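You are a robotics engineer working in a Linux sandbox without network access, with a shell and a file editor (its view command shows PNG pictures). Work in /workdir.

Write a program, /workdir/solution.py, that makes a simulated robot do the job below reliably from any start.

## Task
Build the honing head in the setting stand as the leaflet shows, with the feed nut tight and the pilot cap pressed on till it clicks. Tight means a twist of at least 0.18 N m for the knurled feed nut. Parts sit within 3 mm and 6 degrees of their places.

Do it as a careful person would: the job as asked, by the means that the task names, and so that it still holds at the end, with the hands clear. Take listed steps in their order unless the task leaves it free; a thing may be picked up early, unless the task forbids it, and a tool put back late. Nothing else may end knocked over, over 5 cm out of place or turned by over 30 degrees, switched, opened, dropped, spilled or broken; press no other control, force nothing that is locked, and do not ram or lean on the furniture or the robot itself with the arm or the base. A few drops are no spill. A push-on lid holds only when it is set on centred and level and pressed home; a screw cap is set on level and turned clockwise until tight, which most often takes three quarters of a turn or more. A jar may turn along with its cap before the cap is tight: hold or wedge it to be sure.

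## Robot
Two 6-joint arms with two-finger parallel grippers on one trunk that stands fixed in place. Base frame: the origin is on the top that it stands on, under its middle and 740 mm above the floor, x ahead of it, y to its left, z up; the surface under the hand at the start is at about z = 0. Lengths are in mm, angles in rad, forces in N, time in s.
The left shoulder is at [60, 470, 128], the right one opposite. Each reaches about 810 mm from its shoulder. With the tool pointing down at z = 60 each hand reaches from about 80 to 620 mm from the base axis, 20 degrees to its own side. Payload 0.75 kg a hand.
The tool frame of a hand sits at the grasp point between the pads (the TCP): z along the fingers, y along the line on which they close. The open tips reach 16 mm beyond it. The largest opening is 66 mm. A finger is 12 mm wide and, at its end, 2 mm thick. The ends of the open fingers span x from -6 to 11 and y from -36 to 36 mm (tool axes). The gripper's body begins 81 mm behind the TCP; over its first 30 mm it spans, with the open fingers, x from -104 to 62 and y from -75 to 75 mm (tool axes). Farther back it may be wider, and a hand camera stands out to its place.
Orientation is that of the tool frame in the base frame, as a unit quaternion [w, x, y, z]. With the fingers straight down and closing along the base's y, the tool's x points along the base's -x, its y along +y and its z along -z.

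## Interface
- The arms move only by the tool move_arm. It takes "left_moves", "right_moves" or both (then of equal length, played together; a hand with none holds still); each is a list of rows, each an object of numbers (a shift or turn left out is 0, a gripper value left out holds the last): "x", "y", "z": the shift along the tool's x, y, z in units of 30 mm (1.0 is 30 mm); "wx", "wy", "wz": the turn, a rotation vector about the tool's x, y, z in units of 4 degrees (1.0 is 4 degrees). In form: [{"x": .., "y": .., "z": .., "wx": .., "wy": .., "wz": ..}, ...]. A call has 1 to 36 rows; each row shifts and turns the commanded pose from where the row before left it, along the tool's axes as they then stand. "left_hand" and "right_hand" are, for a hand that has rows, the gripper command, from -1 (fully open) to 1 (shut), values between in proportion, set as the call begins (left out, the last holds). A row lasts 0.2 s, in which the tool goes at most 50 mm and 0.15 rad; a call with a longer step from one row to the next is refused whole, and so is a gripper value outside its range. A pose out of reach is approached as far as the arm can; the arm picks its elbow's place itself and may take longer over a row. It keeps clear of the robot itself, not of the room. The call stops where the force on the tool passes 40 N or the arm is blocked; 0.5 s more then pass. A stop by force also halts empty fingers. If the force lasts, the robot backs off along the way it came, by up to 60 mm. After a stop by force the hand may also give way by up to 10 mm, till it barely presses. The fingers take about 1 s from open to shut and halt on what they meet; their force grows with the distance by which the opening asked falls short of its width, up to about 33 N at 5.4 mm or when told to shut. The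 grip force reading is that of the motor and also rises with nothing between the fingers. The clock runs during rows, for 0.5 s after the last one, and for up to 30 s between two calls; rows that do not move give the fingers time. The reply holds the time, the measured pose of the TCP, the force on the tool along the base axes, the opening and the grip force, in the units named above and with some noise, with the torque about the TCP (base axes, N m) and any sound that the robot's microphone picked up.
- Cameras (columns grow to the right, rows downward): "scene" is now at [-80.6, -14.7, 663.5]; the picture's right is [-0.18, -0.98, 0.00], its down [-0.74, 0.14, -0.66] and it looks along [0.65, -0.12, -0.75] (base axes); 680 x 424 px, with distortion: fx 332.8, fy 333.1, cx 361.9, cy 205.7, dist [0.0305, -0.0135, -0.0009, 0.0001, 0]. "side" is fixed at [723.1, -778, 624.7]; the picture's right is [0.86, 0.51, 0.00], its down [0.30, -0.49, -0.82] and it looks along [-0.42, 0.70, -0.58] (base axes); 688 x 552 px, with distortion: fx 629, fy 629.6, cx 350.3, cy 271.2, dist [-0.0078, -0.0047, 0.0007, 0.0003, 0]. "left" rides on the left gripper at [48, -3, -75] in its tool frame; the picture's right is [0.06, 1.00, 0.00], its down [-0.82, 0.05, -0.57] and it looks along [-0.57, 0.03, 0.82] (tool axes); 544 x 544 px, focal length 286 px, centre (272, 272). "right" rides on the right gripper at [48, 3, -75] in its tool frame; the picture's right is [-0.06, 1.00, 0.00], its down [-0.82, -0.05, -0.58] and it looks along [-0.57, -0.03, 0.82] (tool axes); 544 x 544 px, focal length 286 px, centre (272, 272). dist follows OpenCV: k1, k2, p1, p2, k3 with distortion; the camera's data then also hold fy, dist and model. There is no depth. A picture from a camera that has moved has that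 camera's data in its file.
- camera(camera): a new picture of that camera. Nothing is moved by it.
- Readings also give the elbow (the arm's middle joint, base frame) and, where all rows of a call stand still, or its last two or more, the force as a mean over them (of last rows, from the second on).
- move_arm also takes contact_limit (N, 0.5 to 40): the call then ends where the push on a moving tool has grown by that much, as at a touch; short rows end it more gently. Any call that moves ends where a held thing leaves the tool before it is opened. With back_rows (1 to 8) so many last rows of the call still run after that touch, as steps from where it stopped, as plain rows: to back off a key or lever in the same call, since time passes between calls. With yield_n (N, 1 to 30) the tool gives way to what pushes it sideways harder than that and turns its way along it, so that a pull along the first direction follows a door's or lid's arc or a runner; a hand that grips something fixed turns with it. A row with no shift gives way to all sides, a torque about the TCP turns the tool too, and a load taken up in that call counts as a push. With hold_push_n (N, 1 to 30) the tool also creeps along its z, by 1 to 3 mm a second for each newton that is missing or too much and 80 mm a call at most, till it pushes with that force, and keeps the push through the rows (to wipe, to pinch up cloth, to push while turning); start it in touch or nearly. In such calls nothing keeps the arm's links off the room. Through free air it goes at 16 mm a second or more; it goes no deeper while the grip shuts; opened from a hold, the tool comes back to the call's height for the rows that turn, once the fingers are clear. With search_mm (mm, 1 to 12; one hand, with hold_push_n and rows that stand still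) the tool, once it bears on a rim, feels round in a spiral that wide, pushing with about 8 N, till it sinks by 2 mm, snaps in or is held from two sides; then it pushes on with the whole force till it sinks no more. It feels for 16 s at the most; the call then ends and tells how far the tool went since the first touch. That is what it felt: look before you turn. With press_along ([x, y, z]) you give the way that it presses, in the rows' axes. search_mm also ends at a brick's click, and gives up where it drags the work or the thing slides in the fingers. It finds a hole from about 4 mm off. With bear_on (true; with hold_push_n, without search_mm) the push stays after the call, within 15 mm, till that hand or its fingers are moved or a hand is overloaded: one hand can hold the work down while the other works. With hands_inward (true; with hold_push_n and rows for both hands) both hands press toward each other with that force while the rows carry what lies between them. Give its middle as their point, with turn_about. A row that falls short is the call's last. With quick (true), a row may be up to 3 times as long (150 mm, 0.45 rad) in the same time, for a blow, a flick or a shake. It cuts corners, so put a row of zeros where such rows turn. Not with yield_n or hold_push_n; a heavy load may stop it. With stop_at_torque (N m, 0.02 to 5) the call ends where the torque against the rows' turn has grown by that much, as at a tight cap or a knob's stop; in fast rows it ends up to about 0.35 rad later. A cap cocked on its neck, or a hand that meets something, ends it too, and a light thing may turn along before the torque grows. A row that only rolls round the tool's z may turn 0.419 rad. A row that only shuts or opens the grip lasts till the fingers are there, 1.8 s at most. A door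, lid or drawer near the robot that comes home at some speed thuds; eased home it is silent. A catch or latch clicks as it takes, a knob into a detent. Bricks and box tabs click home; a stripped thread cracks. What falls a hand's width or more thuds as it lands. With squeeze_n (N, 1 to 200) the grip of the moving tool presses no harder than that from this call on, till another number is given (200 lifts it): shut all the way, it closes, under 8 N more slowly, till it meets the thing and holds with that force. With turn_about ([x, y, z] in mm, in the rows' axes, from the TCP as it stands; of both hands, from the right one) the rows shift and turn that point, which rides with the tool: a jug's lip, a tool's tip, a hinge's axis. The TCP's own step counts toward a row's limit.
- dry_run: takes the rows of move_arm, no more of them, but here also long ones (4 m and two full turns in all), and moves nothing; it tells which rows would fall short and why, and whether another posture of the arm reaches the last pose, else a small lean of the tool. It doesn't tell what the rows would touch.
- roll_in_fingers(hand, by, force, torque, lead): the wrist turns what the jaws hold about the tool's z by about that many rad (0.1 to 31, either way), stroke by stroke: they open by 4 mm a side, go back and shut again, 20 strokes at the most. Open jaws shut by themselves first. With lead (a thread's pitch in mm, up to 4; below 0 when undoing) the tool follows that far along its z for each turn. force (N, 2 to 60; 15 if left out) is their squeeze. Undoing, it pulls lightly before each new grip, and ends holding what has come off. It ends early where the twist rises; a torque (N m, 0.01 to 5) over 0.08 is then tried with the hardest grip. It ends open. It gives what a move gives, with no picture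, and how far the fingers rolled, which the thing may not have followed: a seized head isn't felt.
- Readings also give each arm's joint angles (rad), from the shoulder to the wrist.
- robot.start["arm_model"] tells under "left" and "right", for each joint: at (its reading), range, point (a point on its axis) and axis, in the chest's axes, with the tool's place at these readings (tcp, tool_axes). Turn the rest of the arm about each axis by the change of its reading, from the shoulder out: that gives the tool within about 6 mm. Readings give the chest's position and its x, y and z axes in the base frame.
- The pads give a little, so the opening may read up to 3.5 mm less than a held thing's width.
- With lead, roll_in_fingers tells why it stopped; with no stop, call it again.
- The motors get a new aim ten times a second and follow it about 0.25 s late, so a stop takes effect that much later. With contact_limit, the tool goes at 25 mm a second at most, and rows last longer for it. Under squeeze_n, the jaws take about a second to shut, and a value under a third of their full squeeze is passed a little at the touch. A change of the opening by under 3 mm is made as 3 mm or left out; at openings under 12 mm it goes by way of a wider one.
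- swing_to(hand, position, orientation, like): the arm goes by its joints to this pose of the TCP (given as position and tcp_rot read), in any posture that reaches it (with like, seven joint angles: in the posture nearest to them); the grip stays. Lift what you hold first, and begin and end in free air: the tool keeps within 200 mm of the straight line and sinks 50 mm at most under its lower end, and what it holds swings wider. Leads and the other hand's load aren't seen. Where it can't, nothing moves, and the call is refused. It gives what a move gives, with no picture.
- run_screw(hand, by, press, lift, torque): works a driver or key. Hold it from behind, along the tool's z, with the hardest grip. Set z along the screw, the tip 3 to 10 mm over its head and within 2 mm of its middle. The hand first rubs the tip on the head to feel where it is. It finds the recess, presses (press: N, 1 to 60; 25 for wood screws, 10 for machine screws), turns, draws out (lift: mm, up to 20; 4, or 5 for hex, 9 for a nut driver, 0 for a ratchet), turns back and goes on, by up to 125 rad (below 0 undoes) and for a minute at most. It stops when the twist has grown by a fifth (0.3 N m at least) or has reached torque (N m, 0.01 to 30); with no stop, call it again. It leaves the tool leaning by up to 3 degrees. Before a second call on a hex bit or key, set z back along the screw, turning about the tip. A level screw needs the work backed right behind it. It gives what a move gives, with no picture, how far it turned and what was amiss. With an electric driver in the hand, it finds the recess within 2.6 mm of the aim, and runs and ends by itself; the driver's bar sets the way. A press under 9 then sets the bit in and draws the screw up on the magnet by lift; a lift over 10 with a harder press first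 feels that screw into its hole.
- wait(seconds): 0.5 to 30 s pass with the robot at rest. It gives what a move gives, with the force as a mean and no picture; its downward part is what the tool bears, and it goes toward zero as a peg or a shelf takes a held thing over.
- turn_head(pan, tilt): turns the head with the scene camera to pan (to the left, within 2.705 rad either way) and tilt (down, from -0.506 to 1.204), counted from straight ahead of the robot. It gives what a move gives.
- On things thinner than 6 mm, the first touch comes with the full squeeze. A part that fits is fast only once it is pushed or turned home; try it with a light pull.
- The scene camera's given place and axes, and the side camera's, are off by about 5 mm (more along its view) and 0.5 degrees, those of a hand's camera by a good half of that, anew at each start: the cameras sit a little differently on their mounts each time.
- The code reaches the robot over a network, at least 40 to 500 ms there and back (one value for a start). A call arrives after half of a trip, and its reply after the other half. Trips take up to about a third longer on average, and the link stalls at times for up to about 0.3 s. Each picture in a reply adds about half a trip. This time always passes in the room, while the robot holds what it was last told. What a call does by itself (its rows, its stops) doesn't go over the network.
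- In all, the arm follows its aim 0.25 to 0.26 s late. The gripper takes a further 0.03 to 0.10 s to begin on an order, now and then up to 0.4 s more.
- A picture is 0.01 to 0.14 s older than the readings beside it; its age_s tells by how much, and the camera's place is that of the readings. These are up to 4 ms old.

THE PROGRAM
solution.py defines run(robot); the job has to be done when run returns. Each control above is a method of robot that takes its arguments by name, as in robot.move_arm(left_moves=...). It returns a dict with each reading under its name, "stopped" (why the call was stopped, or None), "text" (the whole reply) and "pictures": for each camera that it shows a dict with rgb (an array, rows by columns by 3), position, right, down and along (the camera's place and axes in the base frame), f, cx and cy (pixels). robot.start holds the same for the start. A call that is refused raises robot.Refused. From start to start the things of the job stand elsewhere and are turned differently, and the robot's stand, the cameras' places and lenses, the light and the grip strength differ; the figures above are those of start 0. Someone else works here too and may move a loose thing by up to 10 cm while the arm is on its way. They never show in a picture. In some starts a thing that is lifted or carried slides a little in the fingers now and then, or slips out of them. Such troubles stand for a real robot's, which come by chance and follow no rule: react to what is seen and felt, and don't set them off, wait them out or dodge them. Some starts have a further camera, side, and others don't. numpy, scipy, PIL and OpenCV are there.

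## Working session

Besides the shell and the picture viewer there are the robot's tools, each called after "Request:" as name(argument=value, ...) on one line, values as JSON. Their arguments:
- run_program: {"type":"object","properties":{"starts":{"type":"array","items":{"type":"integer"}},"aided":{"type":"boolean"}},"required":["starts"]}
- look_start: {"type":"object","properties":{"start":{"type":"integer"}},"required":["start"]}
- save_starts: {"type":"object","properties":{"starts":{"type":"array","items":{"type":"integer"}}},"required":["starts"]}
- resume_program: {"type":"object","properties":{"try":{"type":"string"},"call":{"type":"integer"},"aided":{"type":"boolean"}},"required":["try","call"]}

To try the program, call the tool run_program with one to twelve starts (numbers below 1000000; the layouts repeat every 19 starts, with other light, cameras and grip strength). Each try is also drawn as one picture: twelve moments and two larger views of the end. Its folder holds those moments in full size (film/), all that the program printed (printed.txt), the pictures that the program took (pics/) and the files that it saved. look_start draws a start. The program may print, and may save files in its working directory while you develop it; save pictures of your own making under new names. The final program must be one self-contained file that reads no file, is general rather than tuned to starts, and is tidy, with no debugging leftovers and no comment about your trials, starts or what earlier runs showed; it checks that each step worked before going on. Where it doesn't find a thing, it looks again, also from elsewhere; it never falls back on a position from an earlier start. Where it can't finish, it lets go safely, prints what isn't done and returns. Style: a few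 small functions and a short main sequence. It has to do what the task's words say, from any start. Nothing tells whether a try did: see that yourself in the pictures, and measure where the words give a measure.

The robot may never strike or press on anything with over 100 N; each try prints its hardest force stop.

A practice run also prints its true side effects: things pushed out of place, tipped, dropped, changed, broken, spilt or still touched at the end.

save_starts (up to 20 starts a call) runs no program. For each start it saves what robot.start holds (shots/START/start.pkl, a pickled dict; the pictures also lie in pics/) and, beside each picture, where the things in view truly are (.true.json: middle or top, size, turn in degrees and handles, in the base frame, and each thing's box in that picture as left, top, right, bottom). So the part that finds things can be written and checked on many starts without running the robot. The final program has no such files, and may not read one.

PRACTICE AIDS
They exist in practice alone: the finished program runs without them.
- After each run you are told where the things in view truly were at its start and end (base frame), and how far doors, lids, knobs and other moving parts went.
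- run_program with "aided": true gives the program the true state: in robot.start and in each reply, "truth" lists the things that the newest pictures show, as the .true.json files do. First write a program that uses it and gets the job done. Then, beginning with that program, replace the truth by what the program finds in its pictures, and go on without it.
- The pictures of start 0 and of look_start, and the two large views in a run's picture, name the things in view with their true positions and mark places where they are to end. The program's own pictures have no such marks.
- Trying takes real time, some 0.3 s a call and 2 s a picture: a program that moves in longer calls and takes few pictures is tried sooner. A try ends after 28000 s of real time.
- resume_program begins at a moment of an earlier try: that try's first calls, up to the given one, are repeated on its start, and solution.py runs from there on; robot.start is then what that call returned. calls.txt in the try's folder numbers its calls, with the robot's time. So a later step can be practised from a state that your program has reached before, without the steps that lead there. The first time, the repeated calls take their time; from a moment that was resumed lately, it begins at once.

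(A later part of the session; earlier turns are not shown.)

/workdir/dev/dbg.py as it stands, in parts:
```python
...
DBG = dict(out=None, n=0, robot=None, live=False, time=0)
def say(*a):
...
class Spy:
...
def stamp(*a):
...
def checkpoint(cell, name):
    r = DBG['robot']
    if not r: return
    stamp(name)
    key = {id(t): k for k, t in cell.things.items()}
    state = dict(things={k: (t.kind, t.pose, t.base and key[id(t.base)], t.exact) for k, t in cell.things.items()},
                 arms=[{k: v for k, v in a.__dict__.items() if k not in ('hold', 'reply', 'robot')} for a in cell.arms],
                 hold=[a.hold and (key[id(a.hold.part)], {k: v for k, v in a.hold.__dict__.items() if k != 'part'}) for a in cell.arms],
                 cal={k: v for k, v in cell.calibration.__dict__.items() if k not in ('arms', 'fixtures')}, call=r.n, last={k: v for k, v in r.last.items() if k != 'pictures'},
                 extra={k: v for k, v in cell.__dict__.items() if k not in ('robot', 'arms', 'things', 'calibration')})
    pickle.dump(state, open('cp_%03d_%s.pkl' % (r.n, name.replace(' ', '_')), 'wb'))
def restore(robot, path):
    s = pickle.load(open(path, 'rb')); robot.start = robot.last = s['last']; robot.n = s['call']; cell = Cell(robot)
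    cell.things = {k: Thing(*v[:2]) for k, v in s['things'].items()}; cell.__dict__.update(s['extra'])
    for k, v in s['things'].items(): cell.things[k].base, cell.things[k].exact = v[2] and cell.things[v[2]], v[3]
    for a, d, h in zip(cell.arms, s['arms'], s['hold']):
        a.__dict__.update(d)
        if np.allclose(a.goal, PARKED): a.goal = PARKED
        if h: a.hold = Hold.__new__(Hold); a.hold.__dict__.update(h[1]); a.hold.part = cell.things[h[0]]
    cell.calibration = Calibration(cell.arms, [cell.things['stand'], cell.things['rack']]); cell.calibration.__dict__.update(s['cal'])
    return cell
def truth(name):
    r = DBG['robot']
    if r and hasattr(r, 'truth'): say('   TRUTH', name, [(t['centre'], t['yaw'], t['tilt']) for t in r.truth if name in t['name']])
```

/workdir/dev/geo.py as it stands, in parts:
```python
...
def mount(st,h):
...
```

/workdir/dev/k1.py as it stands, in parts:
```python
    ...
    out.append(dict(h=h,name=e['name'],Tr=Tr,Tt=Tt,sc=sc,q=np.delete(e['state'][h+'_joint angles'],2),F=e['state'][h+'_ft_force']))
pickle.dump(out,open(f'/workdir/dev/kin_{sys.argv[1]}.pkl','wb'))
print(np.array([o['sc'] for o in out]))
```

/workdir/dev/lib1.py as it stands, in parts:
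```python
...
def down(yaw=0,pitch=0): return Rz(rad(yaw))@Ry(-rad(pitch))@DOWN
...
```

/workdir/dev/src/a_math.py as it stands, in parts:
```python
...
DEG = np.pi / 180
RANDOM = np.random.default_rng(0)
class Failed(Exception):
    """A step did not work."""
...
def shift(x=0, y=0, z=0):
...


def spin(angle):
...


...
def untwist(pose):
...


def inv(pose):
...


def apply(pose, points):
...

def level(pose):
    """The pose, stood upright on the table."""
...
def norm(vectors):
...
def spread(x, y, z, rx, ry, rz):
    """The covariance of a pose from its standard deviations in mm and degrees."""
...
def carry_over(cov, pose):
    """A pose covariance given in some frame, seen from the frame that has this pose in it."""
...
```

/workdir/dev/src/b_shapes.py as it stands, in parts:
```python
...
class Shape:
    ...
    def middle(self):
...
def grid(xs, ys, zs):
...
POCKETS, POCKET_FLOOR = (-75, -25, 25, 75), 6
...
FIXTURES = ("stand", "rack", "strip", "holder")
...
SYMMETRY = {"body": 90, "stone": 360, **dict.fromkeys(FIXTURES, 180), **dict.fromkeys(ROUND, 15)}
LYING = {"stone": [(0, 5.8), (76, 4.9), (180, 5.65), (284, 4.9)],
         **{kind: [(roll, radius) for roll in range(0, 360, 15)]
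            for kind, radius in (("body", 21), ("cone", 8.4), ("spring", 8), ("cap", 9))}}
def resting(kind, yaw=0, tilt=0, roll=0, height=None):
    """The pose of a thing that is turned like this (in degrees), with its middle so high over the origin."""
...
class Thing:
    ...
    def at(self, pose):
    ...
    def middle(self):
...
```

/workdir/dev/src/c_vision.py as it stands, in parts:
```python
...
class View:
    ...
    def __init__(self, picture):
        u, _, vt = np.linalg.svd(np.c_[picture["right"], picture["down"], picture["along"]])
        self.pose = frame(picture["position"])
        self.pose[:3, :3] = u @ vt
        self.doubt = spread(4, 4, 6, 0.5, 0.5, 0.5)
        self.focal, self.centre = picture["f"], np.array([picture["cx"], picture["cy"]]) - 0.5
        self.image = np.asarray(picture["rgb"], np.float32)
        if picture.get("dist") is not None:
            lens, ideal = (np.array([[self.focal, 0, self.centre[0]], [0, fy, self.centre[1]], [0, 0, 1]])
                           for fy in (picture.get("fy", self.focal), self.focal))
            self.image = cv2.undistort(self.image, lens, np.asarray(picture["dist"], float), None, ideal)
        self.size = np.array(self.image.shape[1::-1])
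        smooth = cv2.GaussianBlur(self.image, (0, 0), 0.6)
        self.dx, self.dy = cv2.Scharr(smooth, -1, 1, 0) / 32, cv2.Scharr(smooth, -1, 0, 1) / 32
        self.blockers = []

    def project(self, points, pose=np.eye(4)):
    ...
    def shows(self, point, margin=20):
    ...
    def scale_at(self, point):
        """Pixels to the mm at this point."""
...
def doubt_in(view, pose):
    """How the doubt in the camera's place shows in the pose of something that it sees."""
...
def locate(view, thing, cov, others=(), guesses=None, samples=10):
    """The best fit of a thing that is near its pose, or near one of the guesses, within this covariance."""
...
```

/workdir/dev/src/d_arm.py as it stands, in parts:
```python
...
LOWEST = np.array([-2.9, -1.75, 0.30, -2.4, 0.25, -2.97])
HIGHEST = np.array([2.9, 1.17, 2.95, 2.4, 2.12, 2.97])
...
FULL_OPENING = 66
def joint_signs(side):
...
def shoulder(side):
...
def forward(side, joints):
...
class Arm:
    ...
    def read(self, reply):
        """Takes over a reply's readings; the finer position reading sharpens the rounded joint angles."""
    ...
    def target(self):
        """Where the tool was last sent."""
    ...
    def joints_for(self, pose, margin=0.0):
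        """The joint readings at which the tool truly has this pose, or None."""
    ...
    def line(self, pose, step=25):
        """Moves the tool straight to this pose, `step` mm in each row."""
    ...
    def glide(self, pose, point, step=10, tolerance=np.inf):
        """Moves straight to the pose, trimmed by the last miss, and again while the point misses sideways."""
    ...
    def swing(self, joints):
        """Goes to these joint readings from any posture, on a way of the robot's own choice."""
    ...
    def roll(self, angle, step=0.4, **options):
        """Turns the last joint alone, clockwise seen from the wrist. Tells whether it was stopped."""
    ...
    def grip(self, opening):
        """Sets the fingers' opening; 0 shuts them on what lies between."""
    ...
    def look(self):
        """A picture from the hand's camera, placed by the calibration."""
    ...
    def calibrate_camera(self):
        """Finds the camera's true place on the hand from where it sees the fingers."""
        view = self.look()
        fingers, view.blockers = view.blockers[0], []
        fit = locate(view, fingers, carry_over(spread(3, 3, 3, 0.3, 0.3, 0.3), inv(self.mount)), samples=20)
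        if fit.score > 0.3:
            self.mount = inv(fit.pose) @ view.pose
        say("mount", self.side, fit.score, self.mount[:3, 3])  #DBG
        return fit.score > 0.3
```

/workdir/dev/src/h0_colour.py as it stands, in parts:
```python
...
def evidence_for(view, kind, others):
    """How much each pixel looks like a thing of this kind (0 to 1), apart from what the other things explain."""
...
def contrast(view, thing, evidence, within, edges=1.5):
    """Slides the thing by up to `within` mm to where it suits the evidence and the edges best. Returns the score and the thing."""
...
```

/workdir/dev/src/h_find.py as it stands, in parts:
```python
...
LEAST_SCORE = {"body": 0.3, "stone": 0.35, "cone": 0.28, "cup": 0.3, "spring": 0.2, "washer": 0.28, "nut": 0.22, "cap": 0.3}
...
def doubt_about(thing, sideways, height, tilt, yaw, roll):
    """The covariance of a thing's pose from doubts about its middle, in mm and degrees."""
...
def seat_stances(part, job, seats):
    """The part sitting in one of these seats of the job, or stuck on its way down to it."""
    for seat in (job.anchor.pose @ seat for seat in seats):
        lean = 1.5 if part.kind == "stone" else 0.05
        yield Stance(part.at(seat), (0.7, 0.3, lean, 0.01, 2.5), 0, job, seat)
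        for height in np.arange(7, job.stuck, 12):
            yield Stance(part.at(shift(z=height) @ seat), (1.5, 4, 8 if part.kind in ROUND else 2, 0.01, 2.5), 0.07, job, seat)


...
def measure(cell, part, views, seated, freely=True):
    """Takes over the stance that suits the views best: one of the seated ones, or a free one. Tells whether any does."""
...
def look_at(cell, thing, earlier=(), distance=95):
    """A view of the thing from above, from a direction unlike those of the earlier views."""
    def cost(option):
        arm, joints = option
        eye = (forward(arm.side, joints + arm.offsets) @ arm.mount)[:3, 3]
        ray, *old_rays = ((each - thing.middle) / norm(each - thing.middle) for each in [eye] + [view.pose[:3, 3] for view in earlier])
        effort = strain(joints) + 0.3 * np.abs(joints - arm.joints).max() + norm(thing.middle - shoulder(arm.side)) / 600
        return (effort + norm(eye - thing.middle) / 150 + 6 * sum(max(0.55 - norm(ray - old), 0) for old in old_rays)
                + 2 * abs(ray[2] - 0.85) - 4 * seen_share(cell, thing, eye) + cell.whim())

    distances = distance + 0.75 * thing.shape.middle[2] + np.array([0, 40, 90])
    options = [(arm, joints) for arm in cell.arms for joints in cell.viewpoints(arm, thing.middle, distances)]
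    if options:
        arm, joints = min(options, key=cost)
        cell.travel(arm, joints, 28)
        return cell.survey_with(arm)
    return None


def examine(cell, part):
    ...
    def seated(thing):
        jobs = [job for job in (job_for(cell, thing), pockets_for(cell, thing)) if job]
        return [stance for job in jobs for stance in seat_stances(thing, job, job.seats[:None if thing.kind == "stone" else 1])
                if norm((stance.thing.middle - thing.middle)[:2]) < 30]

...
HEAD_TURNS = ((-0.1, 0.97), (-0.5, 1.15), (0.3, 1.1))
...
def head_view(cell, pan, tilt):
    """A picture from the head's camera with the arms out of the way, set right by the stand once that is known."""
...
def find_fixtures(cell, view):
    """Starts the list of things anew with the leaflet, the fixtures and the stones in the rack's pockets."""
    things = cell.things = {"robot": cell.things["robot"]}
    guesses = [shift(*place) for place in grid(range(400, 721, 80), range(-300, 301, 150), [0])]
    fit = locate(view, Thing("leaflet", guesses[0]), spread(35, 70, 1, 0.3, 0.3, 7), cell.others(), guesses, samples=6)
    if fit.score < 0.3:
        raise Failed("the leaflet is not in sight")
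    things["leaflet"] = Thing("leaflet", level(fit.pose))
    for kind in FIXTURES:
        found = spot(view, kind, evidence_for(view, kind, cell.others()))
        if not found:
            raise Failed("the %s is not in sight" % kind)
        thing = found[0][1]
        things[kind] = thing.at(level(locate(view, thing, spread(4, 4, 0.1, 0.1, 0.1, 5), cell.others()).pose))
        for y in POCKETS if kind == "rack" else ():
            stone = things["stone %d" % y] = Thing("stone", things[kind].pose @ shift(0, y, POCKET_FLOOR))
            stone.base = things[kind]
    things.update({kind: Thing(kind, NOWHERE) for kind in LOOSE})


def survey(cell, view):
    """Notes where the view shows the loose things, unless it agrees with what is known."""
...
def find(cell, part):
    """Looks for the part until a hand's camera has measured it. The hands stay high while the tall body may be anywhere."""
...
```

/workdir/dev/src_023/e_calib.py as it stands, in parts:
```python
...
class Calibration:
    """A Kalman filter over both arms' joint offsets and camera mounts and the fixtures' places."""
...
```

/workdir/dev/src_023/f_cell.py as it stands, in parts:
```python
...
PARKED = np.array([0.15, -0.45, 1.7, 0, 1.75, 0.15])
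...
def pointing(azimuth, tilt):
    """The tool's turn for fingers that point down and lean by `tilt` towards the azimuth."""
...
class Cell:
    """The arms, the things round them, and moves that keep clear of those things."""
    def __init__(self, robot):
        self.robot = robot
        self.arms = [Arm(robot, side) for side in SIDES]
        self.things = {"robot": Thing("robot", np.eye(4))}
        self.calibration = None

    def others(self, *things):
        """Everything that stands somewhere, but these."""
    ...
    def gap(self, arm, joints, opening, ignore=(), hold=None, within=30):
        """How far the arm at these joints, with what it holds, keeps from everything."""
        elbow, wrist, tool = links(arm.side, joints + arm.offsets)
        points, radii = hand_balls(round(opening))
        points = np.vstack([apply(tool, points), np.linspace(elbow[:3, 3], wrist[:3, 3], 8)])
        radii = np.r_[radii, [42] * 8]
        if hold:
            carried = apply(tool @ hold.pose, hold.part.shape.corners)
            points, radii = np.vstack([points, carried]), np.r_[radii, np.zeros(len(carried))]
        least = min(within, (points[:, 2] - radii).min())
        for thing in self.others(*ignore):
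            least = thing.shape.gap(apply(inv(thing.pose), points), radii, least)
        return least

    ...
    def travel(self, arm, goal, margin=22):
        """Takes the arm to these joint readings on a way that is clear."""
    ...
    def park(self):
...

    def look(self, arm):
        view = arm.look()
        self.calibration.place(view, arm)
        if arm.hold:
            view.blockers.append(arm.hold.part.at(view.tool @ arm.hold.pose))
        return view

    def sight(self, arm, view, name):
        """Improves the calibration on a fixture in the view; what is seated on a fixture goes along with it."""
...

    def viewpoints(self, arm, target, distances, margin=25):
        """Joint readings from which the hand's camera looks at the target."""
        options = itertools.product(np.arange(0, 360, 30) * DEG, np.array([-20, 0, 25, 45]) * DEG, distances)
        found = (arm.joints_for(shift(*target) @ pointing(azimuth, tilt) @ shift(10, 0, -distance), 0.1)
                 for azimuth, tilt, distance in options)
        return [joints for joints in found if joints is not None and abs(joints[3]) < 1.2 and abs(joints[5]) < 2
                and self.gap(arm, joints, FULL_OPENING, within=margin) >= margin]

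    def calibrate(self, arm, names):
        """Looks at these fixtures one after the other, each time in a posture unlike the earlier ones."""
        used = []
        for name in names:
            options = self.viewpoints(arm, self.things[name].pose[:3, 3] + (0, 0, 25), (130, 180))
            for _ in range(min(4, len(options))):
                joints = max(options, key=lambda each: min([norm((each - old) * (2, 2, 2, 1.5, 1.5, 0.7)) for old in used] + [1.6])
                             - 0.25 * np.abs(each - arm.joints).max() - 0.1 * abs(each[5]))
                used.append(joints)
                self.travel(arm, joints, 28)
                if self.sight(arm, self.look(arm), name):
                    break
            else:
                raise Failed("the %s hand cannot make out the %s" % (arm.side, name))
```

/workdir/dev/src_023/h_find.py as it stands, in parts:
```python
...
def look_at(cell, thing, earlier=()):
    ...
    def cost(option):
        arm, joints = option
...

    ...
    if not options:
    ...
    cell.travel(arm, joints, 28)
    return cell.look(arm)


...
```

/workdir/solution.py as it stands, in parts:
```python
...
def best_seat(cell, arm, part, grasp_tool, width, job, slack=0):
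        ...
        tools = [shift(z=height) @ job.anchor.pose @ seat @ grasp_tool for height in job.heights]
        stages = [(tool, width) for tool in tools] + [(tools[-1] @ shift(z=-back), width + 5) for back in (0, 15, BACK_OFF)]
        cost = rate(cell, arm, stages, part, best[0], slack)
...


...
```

```bash
cd /workdir/dev; python3 - <<'E'
def sub(path, a, b, count=1):
    s=open(path).read()
    assert a in s, (path, a)
    open(path,'w').write(s.replace(a,b,count))
F='src/f_cell.py'
sub(F,'''        self.calibration = None
''','''        self.calibration, self.floor, self.retrying = None, 0, False

    def whim(self):
        """A random cost that makes a further try differ from the one that failed."""
        return 1.5 * RANDOM.random() * self.retrying
''')
sub(F,'''        """How far the arm at these joints, with what it holds, keeps from everything."""''','''        """How far the arm at these joints, with what it holds, keeps from everything and from its shoulder's axis."""''')
sub(F,'''        least = min(within, (points[:, 2] - radii).min())
''','''        least = min(within, (points[:, 2] - radii).min() - self.floor, norm((wrist[:3, 3] - shoulder(arm.side))[:2]) - 50)
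''')
s=open(F).read()
a=s.index('    def look(self, arm):'); b=s.index('    def viewpoints(')
s=s[:a]+'''    def look(self, arm, kinds=FIXTURES):
        """A view from the hand that also improves the calibration on these fixtures; what is seated on one goes along with it."""
        view = arm.look()
        self.calibration.place(view, arm)
        if arm.hold:
            view.blockers.append(arm.hold.part.at(view.tool @ arm.hold.pose))
        riders = [(thing, inv(thing.base.pose) @ thing.pose) for thing in self.others() if thing.base]
        for fixture in sorted((self.things[kind] for kind in kinds), key=lambda each: view.scale_at(each.middle)):
            if view.shows(fixture.middle) and view.scale_at(fixture.middle) > 0.7 and (fixture.exact or len(kinds) == 1):
                view.sighted = self.calibration.sight(arm, view, fixture, self.others(fixture))
                fixture.exact |= view.sighted
                for thing, seat in riders:
                    thing.pose = thing.base.pose @ seat
        return view

'''+s[b:]
a=s.index('    def calibrate(self')
s=s[:a]+'''    def calibrate(self, arm, kinds):
        """Looks at these fixtures one after the other, each time in a posture unlike the earlier ones."""
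        used = []
        for kind in kinds:
            options = self.viewpoints(arm, self.things[kind].middle, (200, 240, 290))
            for _ in range(min(4, len(options))):
                joints = max(options, key=lambda each: min([norm((each - old) * (2, 2, 2, 1.5, 1.5, 0.7)) for old in used] + [1.6])
                             - 0.25 * np.abs(each - arm.joints).max() - 0.1 * abs(each[5])
                             - norm(forward(arm.side, each)[:3, 3] - self.things[kind].middle) / 200)
                used.append(joints)
                self.travel(arm, joints, 28)
                if self.look(arm, [kind]).sighted:
                    break
            else:
                if kind in ("stand", "rack") and options:
                    raise Failed("the %s hand cannot make out the %s" % (arm.side, kind))
'''
open(F,'w').write(s)
sub('src/c_vision.py','        self.blockers = []\n','        self.blockers, self.sighted = [], False\n')
sub('src/h_find.py','cell.survey_with(arm)','cell.look(arm)')
sub('src/h_find.py','np.arange(7, job.stuck, 12)','np.arange(7, job.entry, 12)')
sub('src/h_find.py','''        jobs = [job for job in (job_for(cell, thing), pockets_for(cell, thing)) if job]
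        return [stance for job in jobs for stance in seat_stances(thing, job, job.seats[:None if thing.kind == "stone" else 1])
''','''        return [stance for job in (job_for(cell, thing), pockets_for(cell, thing))
                for stance in seat_stances(thing, job, job.seats[:None if thing.kind == "stone" else 1])
''')
E
cat > src/g_plan.py <<'E'


# ---------------------------------------------------------------- choosing grasps

TIP = np.array([3.0, 0, 16])
BACK_OFF = 45
FEET = {"cone": 54, "cup": 84, "spring": 104, "washer": 122, "nut": 134.5, "cap": 148}
RELEASES = {"cone": 8, "cup": 4, "spring": 6, "washer": 3, "nut": 0, "cap": 1}


def turns(step):
    return [spin(angle * DEG) for angle in range(0, 360, step)]


class Grasp:
    """The tool's pose in a part's frame, the part's width between the fingers, and how much is lost by choosing it."""

    def __init__(self, point, azimuth, tilt, depth, width, cost):
        self.tool = shift(*point) @ pointing(azimuth * DEG, tilt * DEG) @ shift(*(depth * np.eye(3)[2] - TIP))
        self.point, self.azimuth, self.width, self.cost = point, azimuth, width, cost


def upright_grasps(height, depth, width, step=15):
    """Grasps across the axis at this height, with the finger tips `depth` beyond it."""
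    return [Grasp((0, 0, height), azimuth, tilt, depth, width, abs(tilt) / 25 + (tilt < 0))
            for azimuth in range(0, 360, step) for tilt in (0, 12, 25, 40, 55, -15, -30, -45)]


def lying_grasps(point, room, width, azimuths=range(0, 360, 15)):
    """Grasps for a part that lies; no corner of the finger tips goes more than `room` below the point."""
    return [Grasp(point, azimuth, tilt, min((room - 5 * np.cos(tilt * DEG)) / np.sin(tilt * DEG), 8), width, 2 + tilt / 45)
            for azimuth in azimuths for tilt in (42, 52, 62, 74, 90)]


def stone_grasps():
    grasps = lying_grasps((2.2, 0, 43), 3.8, 7, [180]) + lying_grasps((0, 0, 40), 3.2, 11.45, [104, 256])
    for tilt in (45, 38, 52, 30, 20, 0, -30, -45, 62):
        cost = abs(tilt - 45) / 30
        grasps += [Grasp((-4.3, 0, 56), azimuth, tilt, 6, 11.8, cost) for azimuth in (0, 180)]
        grasps += [Grasp((-2.83, 0, 57.5), azimuth, tilt, 2, 5.9, cost + 1) for azimuth in (90, 270)]
    return grasps


GRASPS = {"body": upright_grasps(75, 7, 42, 90) + lying_grasps((0, 0, 64), 18, 42),
          "stone": stone_grasps(),
          "cone": upright_grasps(44, 6, 16.8) + lying_grasps((0, 0, 41), 6.2, 16.8),
          "cup": upright_grasps(9, 5, 45),
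          "spring": upright_grasps(10, 5, 16) + lying_grasps((0, 0, 10), 6, 16),
          "washer": upright_grasps(4, 2.8, 26),
          "nut": upright_grasps(8, 4.5, 32),
          "cap": upright_grasps(8, 4.5, 18) + lying_grasps((0, 0, 8), 6.5, 18)}


class Job:
    """The seats on an anchor that a part may go to, and the heights over them where it hovers, enters and is let go."""

    def __init__(self, anchor, seats, hover, entry, release):
        self.anchor, self.seats, self.hover, self.entry, self.release = anchor, seats, hover, entry, release
        self.heights = np.linspace(hover, release, 5)

    def only(self, seats):
        return Job(self.anchor, seats, self.hover, self.entry, self.release)

    def still_free(self, cell, part):
        """The job without the seats in which another part of this kind sits."""
        taken = [thing.pose[:3, 3] for thing in cell.others(part) if thing.kind == part.kind and thing.base]
        return self.only([seat for seat in self.seats if all(norm(apply(self.anchor.pose, seat[:3, 3]) - foot) > 6 for foot in taken)])


def job_for(cell, part):
    """Where the part belongs in the head."""
    stand, body, cone = (cell.things[kind] for kind in ("stand", "body", "cone"))
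    if part.kind == "body":
        return Job(stand, [shift(z=16) @ turn for turn in turns(90)], 55, 26, 0)
    if part.kind == "stone":
        return Job(body, [turn @ shift(17.6, 0, 32.5) for turn in turns(90)], 95, 53.5, 12).still_free(cell, part)
    foot = FEET[part.kind]
    axis, entry = ((inv(body.pose) @ cone.pose)[:2, 3], 12) if part.kind == "cup" else ((0, 0), 156 - foot)
    return Job(body, [shift(*axis, foot) @ turn for turn in turns(15)], 181 - foot, entry, RELEASES[part.kind])


def pockets_for(cell, part):
    """The rack's free pockets, if the part is a stone."""
    seats = [shift(0, y, POCKET_FLOOR) @ turn for y in POCKETS for turn in turns(90) if part.kind == "stone"]
    return Job(cell.things["rack"], seats, 45, 20, 1).still_free(cell, part)


def stopovers(cell, part):
    """Jobs that set the part down on its way: in a pocket, or standing or lying on a free spot of the table."""
    pockets, room = pockets_for(cell, part), 55 + 0.6 * part.shape.middle[2]
    yield from (pockets.only([seat]) for seat in pockets.seats)
    spots = [spot for spot in grid(range(150, 451, 50), range(-400, 401, 50), [0]) if all(
        thing.shape.gap(apply(inv(thing.pose), [spot + (0, 0, 5)]), np.zeros(1), room) >= room for thing in cell.others(part))]
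    ways = [turns(15)] * (part.kind != "stone")
    ways += [[resting(part.kind, yaw, 90, *rest) for rest in LYING[part.kind]] for yaw in range(0, 360, 30) if part.kind in LYING]
    for spot in sorted(spots, key=lambda spot: norm(spot - part.middle) + norm(spot - cell.things["stand"].middle) / 2)[:5:2]:
        yield from (Job(cell.things["robot"], [shift(*spot) @ pose for pose in poses], 40, 10, -1.5) for poses in ways)


def strain(joints):
    """A cost for postures that are close to a joint's limit or far from the wrist's middle."""
    room = np.minimum(joints - LOWEST, HIGHEST - joints)
    return 4 * np.maximum(0.25 - room, 0).sum() + 0.2 * abs(joints[3]) + 0.15 * abs(joints[5])


def rate(cell, arm, stages, part, ceiling, slack=0):
    """The cost of taking these (tool pose, opening) stages; infinite if one is out of reach or touches something."""
    postures = []
    for tool, _ in stages:
        postures.append(arm.joints_for(tool, 0.03 - 0.03 * slack))
        if postures[-1] is None or np.abs(postures[-1] - postures[-2:][0]).max() > 1.2:
            return np.inf
    cost, gap = max(map(strain, postures)), 12
    for joints, (_, opening) in zip(postures, stages):
        if cost + 6 / gap - 0.5 >= ceiling:
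            return np.inf
        gap = min(gap, cell.gap(arm, joints, opening, [part], within=gap) + slack)
        if gap < 0.4:
            return np.inf
    return cost + 6 / gap - 0.5


def wide_for(grasp):
    return min(grasp.width + 14, FULL_OPENING)


def pick_cost(cell, arm, part, grasp, ceiling=np.inf):
    tool = part.pose @ grasp.tool
    if tool[2, 2] > -0.3 or abs(tool[2, 1]) > 0.65:
        return np.inf
    cost = grasp.cost + 6 * abs(tool[2, 1]) + 3 * max(tool[2, 2] + 0.55, 0) + cell.whim()
    stages = [(tool @ shift(z=-back), wide_for(grasp)) for back in (0, 15, 30, BACK_OFF)] + [(shift(z=50) @ tool, grasp.width)]
    return cost + rate(cell, arm, stages, part, ceiling - cost) if cost < ceiling else np.inf


def best_seat(cell, arm, part, grasp_tool, width, job, slack=0):
    """The cost of the cheapest of the job's seats for a part that is held like this, and that seat."""
    best = (np.inf, None)
    for seat in job.seats:
        tools = [shift(z=height) @ job.anchor.pose @ seat @ grasp_tool for height in job.heights]
        stages = [(tool, width) for tool in tools[::-1]] + [(tools[-1] @ shift(z=-back), width + 5) for back in (0, 15, BACK_OFF)]
        best = min(best, (rate(cell, arm, stages, part, best[0], slack), seat), key=first)
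    return best


def best_grasp(cell, part, job):
    """The cost, the arm and the grasp that serve best both to pick the part up and to take it to a seat."""
    best, seat_costs = (np.inf, None, None), {}
    for grasp, arm in itertools.product(sorted(GRASPS[part.kind], key=lambda each: each.cost), cell.arms):
        cost = pick_cost(cell, arm, part, grasp, best[0])
        if cost < best[0]:
            alike = (arm, grasp.azimuth % SYMMETRY[part.kind], *grasp.tool[2].round(3))
            if alike not in seat_costs:
                seat_costs[alike] = best_seat(cell, arm, part, grasp.tool, grasp.width, job)[0]
            best = min(best, (cost + seat_costs[alike], arm, grasp), key=first)
    return best


def relay(cell, part, job):
    """The stopover that serves best for a part that cannot be taken straight to its seat."""
    def cost(stop):
        there, pose = best_grasp(cell, part, stop)[0], part.pose
        if there < np.inf:
            part.pose = stop.anchor.pose @ stop.seats[0]
            onward = best_grasp(cell, part, job)[0]
            there += onward if onward < np.inf else best_grasp(cell, part, pockets_for(cell, part))[0] + 30
            part.pose = pose
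        return there + 10 * (stop.anchor.kind != "rack")

    best = (np.inf, None)
    for stop in stopovers(cell, part):
        if best[0] > 10 + 8 * (part.kind != "stone") or stop.anchor.kind == "rack":
            best = min(best, (cost(stop), stop), key=first)
    if best[1] is None:
        raise Failed("no grasp fits it")
    return best[1]


def next_move(cell, parts, job):
    """The part to move next and its job; stones are shared out so that as many slots as can be are in direct reach."""
    shares = [job.only([seat]) for seat in job.seats] if parts[0].kind == "stone" else [job]
    costs = np.array([[min(best_grasp(cell, part, share)[0], 100) for share in shares] for part in parts])
    row, column = min(zip(*linear_sum_assignment(costs)), key=lambda pair: costs[pair])
    return parts[row], shares[column] if costs[row, column] < 100 else relay(cell, parts[row], job)
E
python3 - <<'E'
def sub(path, a, b, count=1):
    s=open(path).read()
    assert a in s, (path, a)
    open(path,'w').write(s.replace(a,b,count))
sub('/workdir/dev/src/g_plan.py','for tool in tools[::-1]]','for tool in tools]')
E
cat > src/i_steps.py <<'E'


# ---------------------------------------------------------------- handling parts

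SNUG = spread(0.8, 0.5, 0.8, 0.7, 0.9, 0.7)
SLIPPED = spread(4, 1, 4, 2, 7, 2)
BODY_PLAY = spread(0.4, 0.4, 0.2, 0.15, 0.15, 1.5)
NUDGES = ((0, 0), (0, 0), (1, 0), (-1, 0), (0, 1), (0, -1), (0, 0))


class Hold:
    """A part in the fingers: its pose in the tool as gripped and as last measured, and the opening it was gripped at."""

    def __init__(self, arm, part, grasp):
        """The pads centre the part, and turn a stone until its faces lie flat on them."""
        askew = ((grasp.azimuth + 45) % 90 - 45) * DEG * (part.kind == "stone")
        pose = inv(arm.pose) @ part.pose @ spin(askew)
        self.gripped = self.pose = shift(y=-apply(pose, grasp.point)[1]) @ pose
        self.part, self.width = part, arm.opening
        self.roll_doubt = spread(0, 0, 0, 0, 0, 2.5 * (part.kind == "body" and part.pose[2, 2] < 0.9))


def check_hold(cell, arm, view):
    """Measures where the held part sits in the fingers; it may have slid."""
    hold = arm.hold
    if abs(arm.opening - hold.width) > 3:
        raise Failed("it has left the fingers")
    view.blockers.pop()
    snug, slipped = (locate(view, hold.part.at(view.tool @ hold.gripped),
                            carry_over(doubt, shift(*-TIP) @ hold.gripped) + hold.roll_doubt, cell.others(), samples=samples)
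                     for doubt, samples in ((SNUG, 6), (SLIPPED, 16)))
    if slipped.score > max(snug.score + 0.06, LEAST_SCORE[hold.part.kind]):
        hold.gripped = hold.pose = inv(view.tool) @ slipped.pose
        say("   SLIPPED")  #DBG
    elif snug.score > LEAST_SCORE[hold.part.kind]:
        hold.pose = inv(view.tool) @ snug.pose
    view.blockers.append(hold.part.at(view.tool @ hold.pose))


def confirm(cell, arm, part, grasp):
    """Measures the part once more from where the hand is about to take it."""
    view = cell.look(arm)
    tilt = 1.5 if part.base or part.pose[2, 2] < 0.999 else 0.1
    fit = locate(view, part, doubt_about(part, 2, 0.7, tilt, tilt, 2) + doubt_in(view, part.pose), cell.others(part))
    colour = contrast(view, part.at(fit.pose), evidence_for(view, part.kind, cell.others(part)), 0, 0)[0]
    say("   confirm", float(fit.score), float(colour)); truth(part.kind)  #DBG
    if fit.score < LEAST_SCORE[part.kind] or colour < 0.05 or norm(apply(fit.pose - part.pose + np.eye(4), grasp.point) - grasp.point) > 7:
        part.exact, part.base = False, None
        raise Failed("it is not where it was seen")
    part.pose = fit.pose


def pick(cell, arm, part, grasp):
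    """Takes the part and lifts it clear."""
    arm.grip(wide_for(grasp))
    cell.travel(arm, arm.joints_for(part.pose @ grasp.tool @ shift(z=-BACK_OFF)))
    confirm(cell, arm, part, grasp)
    part.base, part.exact = None, False
    tool = shift(z=cell.whim() - cell.whim()) @ part.pose @ grasp.tool
    arm.glide(tool @ shift(z=-24), TIP, 12)
    arm.glide(tool @ shift(z=-13), TIP, 10, 1.3)
    arm.glide(tool, TIP, 7, 1.0)
    arm.grip(0)
    if abs(arm.opening + 1 - grasp.width) > 2.5:
        raise Failed("the fingers did not close on it")
    arm.hold = Hold(arm, part, grasp)
    arm.line(shift(z=12) @ arm.pose, 6)
    arm.line(shift(z=40) @ arm.target, 14)
    check_hold(cell, arm, cell.look(arm, ()))
    rise_clear(cell, arm)
    stamp(part.kind, "picked"); truth(part.kind)  #DBG


def observe(cell, arm, job):
    """Measures the held part and the job's anchor in one picture. Returns the anchor's pose."""
    anchor = job.anchor
    view = cell.look(arm, FIXTURES if anchor.kind == "robot" else [(anchor.base or anchor).kind])
    check_hold(cell, arm, view)
    if anchor.kind == "body" and arm.hold.part.kind == "stone":
        fit = locate(view, anchor, BODY_PLAY + doubt_in(view, anchor.pose), cell.others(anchor))
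        if fit.score > 0.35 and fit.count > 100:
            anchor.pose = anchor.pose @ spin(untwist(inv(anchor.pose) @ fit.pose)[5])
            return fit.pose
    return anchor.pose


def lower(arm, seat, job):
    """Lets the held part down towards the seat step by step. Tells whether it got to where it is let go."""
    def height():
        return (arm.pose @ arm.hold.pose)[2, 3] - seat[2, 3]

    goal = job.entry + 7
    while height() > job.release + 1 and height() - goal < 7.5:
        if height() > job.entry - 3:
            goal -= 4
            arm.glide(shift(z=goal) @ seat @ inv(arm.hold.pose), arm.hold.pose[:3, 3], 4)
        else:
            goal -= np.clip(height() - job.release - 1, 3, 9)
            arm.line(shift(z=goal) @ seat @ inv(arm.hold.pose), 3)
        say("   lower", float(goal), float(height()), (arm.pose @ arm.hold.pose - seat)[:2, 3], arm.reply[arm.side + "_ft_force"])  #DBG
    return height() < max(job.release, 0) + 3.5


def insert(cell, arm, job):
    """Carries the held part over the best of the job's seats and lets it down. Returns that seat."""
    hold = arm.hold
    seat = best_seat(cell, arm, hold.part, inv(hold.pose), hold.width, job, slack=1.5)[1]
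    if seat is None:
        raise Failed("it cannot be set in as it is held")
    cell.travel(arm, arm.joints_for(shift(z=job.hover) @ job.anchor.pose @ seat @ inv(hold.pose), -0.03))
    for nudge in NUDGES:
        for height, tolerance in ((job.entry + 15, np.inf), (job.entry + 7, 0.7)):
            place = shift(*nudge) @ observe(cell, arm, job) @ seat
            arm.glide(shift(z=height) @ place @ inv(hold.pose), hold.pose[:3, 3], 8, tolerance)
        truth(hold.part.kind)  #DBG
        if lower(arm, place, job):
            return seat
        stamp("BLOCKED"); cell.look(arm, ()); truth(hold.part.kind)  #DBG
        arm.line(shift(z=job.entry + 20) @ place @ inv(hold.pose), 8)
    raise Failed("it does not go in")


def rise_clear(cell, arm):
    """Lifts the hand straight up until there is room round it."""
    rise = 0
    while (rise < 130 and cell.gap(arm, arm.joints_for(shift(z=rise) @ arm.target, -1), arm.opening, hold=arm.hold) < 15
           and arm.joints_for(shift(z=rise + 10) @ arm.target, -0.03) is not None):
        rise += 10
    if rise:
        arm.line(shift(z=rise) @ arm.target, 15)


def set_down(cell, arm, job):
    """Sets the held part in one of the job's seats, draws the hand back and checks that the part sits there."""
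    seat = insert(cell, arm, job)
    part, width, arm.hold = arm.hold.part, arm.hold.width, None
    part.pose = job.anchor.pose @ seat
    arm.line(arm.pose)
    arm.grip(width + (6 if part.kind == "stone" else 10))
    arm.line(arm.target @ shift(z=-BACK_OFF), 12)
    rise_clear(cell, arm)
    if job.anchor.kind != "robot":
        views = [cell.look(arm, [(job.anchor.base or job.anchor).kind])]
        measure(cell, part, views, list(seat_stances(part, job, [seat])), freely=False)
        part.exact = bool(part.base)


def free_hands(cell):
    """After a mishap: notes what has fallen, sets down what is still held and lifts the hands clear."""
    for arm in cell.arms:
        if arm.hold:
            part = arm.hold.part
            arm.grip(0)
            part.pose = level(shift(*apply(arm.pose @ arm.hold.pose, part.shape.middle)))
            if abs(arm.opening - arm.hold.width) > 3:
                arm.hold = None
        if not arm.hold and arm.opening < FULL_OPENING - 3:
            arm.grip(arm.opening + 10)
        rise_clear(cell, arm)
        if arm.hold:
            for stop in stopovers(cell, part):
                if best_seat(cell, arm, part, inv(arm.hold.pose), arm.hold.width, stop, slack=1.5)[0] < 8 - 4 * cell.whim():
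                    return set_down(cell, arm, stop)
            raise Failed("there is no place to set it down")


def install(cell, kind):
    """Takes a part of this kind a step nearer to its place in the head. Tells whether it is there."""
    stand = cell.things["stand"]
    parts = [thing for thing in cell.others() if thing.kind == kind and thing.base is not stand]
    for part in parts:
        if not (part.exact and part.base):
            find(cell, part)
        if part.base is stand:
            return True
    parts = [part for part in parts if not part.base] or parts
    part, job = next_move(cell, parts, job_for(cell, parts[0]))
    cost, arm, grasp = best_grasp(cell, part, job)
    say("grasp", part.kind, arm.side, float(cost), (part.pose @ grasp.tool)[:3, 2], grasp.width, "to", job.anchor.kind)  #DBG
    pick(cell, arm, part, grasp)
    set_down(cell, arm, job)
    return part.base is stand


# ---------------------------------------------------------------- working from above

NUT_SEAT, THREAD_PITCH = 128, 1.05


def hand_over_head(cell, part, height, opening):
    """Brings the better hand, pointing straight down, until its finger tips are 12 mm over this height on the part."""
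    def cost(option):
        arm, tool = option
        stages = [(tool @ spin(angle) @ shift(z=-back), opening) for back, angle in ((0, 0), (0, 1), (25, 1), (50, 0))]
        return rate(cell, arm, stages, part, np.inf, 3) + cell.whim()

    axis = part.pose @ shift(z=height + TIP[2])
    arm, tool = min(((arm, axis @ turn @ pointing(0, 0)) for arm in cell.arms for turn in turns(15)), key=cost)
    arm.grip(opening)
    cell.travel(arm, arm.joints_for(tool @ shift(z=-50)))
    cell.look(arm, ["stand"])
    arm.glide(shift(*apply(part.pose, (0, 0, height + TIP[2] + 12)) - tool[:3, 3]) @ tool, TIP, 12)
    return arm


def aim_tips(arm, point, aside, step, tolerance):
    """Shifts the hand until this point lies between its finger tips, `aside` from the tool's axis."""
    tips = (aside, 0, TIP[2])
    arm.glide(shift(*point - apply(arm.target, tips)) @ arm.target, tips, step, tolerance)


def tighten(cell):
    """Screws the nut down in strokes of the wrist until the twist rises, then twists it as hard as the fingers can."""
    body, nut = cell.things["body"], cell.things["nut"]
    arm = hand_over_head(cell, nut, 4, 46)
    sign, tight_before = joint_signs(arm.side)[5], False

    def take(last_joint, aside):
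        arm.roll(last_joint - sign * arm.goal[5])
        aim_tips(arm, apply(nut.pose, (0, 0, 4)), aside, 6, 0.8)
        arm.grip(0)
        if abs(arm.opening - 31) > 2.5:
            raise Failed("the fingers did not close on the nut")

    def leave():
        arm.grip(46)
        arm.line(shift(z=10) @ arm.target)

    for _ in range(14):
        take(-2.6, 1)
        arm.line(shift(z=-2) @ arm.target)
        start, stopped = arm.joints[5], arm.roll(5.2, stop_at_torque=0.16)
        height = (inv(body.pose) @ nut.pose)[2, 3] - sign * (arm.joints[5] - start) * THREAD_PITCH / (2 * np.pi)
        nut.pose = body.pose @ shift(z=max(height, NUT_SEAT))
        leave()
        if stopped:
            take(0, 3)
            tight = arm.roll(0.4, 0.05, stop_at_torque=0.19)
            arm.roll(0.25, 0.08)
            leave()
            say("tight", tight, float(height))  #DBG
            if tight and (tight_before or height < NUT_SEAT + 1):
                nut.pose = body.pose @ shift(z=NUT_SEAT)
                arm.line(shift(z=35) @ arm.target, 12)
                cell.look(arm, ()); truth("nut")  #DBG
                return True
            tight_before = tight
    raise Failed("the nut does not get tight")


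def press_cap(cell):
    """Pushes the cap down with the finger tips until it clicks."""
    cap = cell.things["cap"]
    if not any("snap" in arm.heard for arm in cell.arms):
        arm = hand_over_head(cell, cap, 18, 3)
        aim_tips(arm, apply(cap.pose, (0, 0, 23)), 4, 6, 0.7)
        start = arm.target
        while "snap" not in arm.heard and arm.push < 30 and start[2, 3] - arm.target[2, 3] < 50 and start[2, 3] - arm.pose[2, 3] < 13:
            arm.line(shift(z=-3) @ arm.target)
            say("   press", float(start[2, 3] - arm.pose[2, 3]), arm.reply[arm.side + "_ft_force"], (arm.pose - start)[:2, 3])  #DBG
        arm.line(shift(z=35) @ start, 8)
        cell.look(arm, ()); truth("cap")  #DBG
        if "snap" not in arm.heard:
            raise Failed("it has not clicked")
    return True
E
cat > src/j_main.py <<'E'


# ---------------------------------------------------------------- the job

def prepare(cell):
    """Finds everything on the table and calibrates the hands' cameras and the arms."""
    for arm in cell.arms:
        arm.grip(FULL_OPENING)
        arm.swing(PARKED)
        arm.calibrate_camera()
    view = head_view(cell, *HEAD_TURNS[0] + RANDOM.normal(0, 0.1, 2) * cell.retrying)
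    find_fixtures(cell, view)
    survey(cell, view)
    cell.calibration, cell.floor = Calibration(cell.arms, [cell.things[kind] for kind in FIXTURES]), 160
    left, right = cell.arms
    cell.calibrate(right, ["stand", "stand", "strip", "stand"])
    cell.calibrate(left, ["stand", "rack", "holder", "rack"])
    return cell.things["stand"].exact and cell.things["rack"].exact


def persist(cell, name, step):
    """Repeats the step until it has worked. Tells whether it has."""
    cell.retrying = False
    for _ in range(10):
        try:
            if cell.retrying:
                free_hands(cell)
            if step(cell):
                checkpoint(cell, name)  #DBG
                return True
            checkpoint(cell, "again")  #DBG
        except Failed as trouble:
            print("%s: %s" % (name, trouble))
            cell.retrying = True
            stamp("TROUBLE", trouble); checkpoint(cell, "trouble")  #DBG
    return False


def withdraw(cell):
    cell.park()
    return True


def setting(kind):
    return "setting in the " + kind, functools.partial(install, kind=kind)


STEPS = [("finding the things", prepare), setting("body"), *[setting("stone")] * 4, setting("cone"), setting("cup"),
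         setting("spring"), setting("washer"), setting("nut"), ("tightening the nut", tighten), setting("cap"),
         ("pressing the cap on", press_cap)]


def run(robot):
    robot = Spy(robot)  #DBG
    cell = Cell(robot)
    undone = list(itertools.dropwhile(lambda step: persist(cell, *step), STEPS))
    if undone:
        persist(cell, "letting go", lambda cell: free_hands(cell) or True)
    persist(cell, "withdrawing", withdraw)
    print("not done: " + ", ".join(name for name, _ in undone) if undone else "done")
E
python3 - <<'E'
def sub(path, a, b, count=1):
    s=open(path).read()
    assert a in s, (path, a)
    open(path,'w').write(s.replace(a,b,count))
D='/workdir/dev/'
sub(D+'src/d_arm.py','''        view = self.look()
        fingers, view.blockers = view.blockers[0], []''','''        self.mount, self.offsets = None, np.zeros(6)
        view = self.look()
        fingers, view.blockers = view.blockers[0], []''')
sub(D+'src/d_arm.py','''        if fit.score > 0.3:
            self.mount = inv(fit.pose) @ view.pose
        say("mount", self.side, fit.score, self.mount[:3, 3])  #DBG
        return fit.score > 0.3
''','''        if fit.score < 0.3:
            raise Failed("the %s camera does not show the fingers" % self.side)
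        self.mount = inv(fit.pose) @ view.pose
        say("mount", self.side, fit.score, self.mount[:3, 3])  #DBG
''')
sub(D+'dbg.py','''def truth(name):''','''def say_stances(part, stances):
    for s in sorted(stances, key=lambda s: -s.score)[:3]:
        say('   stance', part.kind, 'seat' if s.job else 'free', float(s.handicap), float(s.score), s.detail, s.thing.middle, s.thing.pose[:3, 2], '%.0f' % (np.arctan2(s.thing.pose[1, 0], s.thing.pose[0, 0]) / DEG))
def truth(name):''')
sub(D+'dbg.py',"cal={k: v for k, v in cell.calibration.__dict__.items() if k not in ('arms', 'fixtures')}","cal=cell.calibration and {k: v for k, v in cell.calibration.__dict__.items() if k not in ('arms', 'fixtures')}")
sub(D+'dbg.py',"[cell.things['stand'], cell.things['rack']]","[cell.things[k] for k in FIXTURES]")
sub(D+'dbg.py',"name.replace(' ', '_')","name.split()[-1]")
E
grep -h "^mount" ../runs/02[23]_*/log.txt | awk '{printf "%s ", $3}'; python3 -c "import env"
```

```text
0.78 0.86 0.85 0.87 0.86 0.85 0.75 0.82 0.82 0.83 0.83 0.82 0.84 0.82 0.81 0.80 0.88 0.78 0.81 0.88 0.86 0.83 0.87 0.89 0.86 0.88 0.81 0.86 0.86 0.87 0.58 0.84 0.83 0.89 0.89 0.83 0.86 0.84 
```

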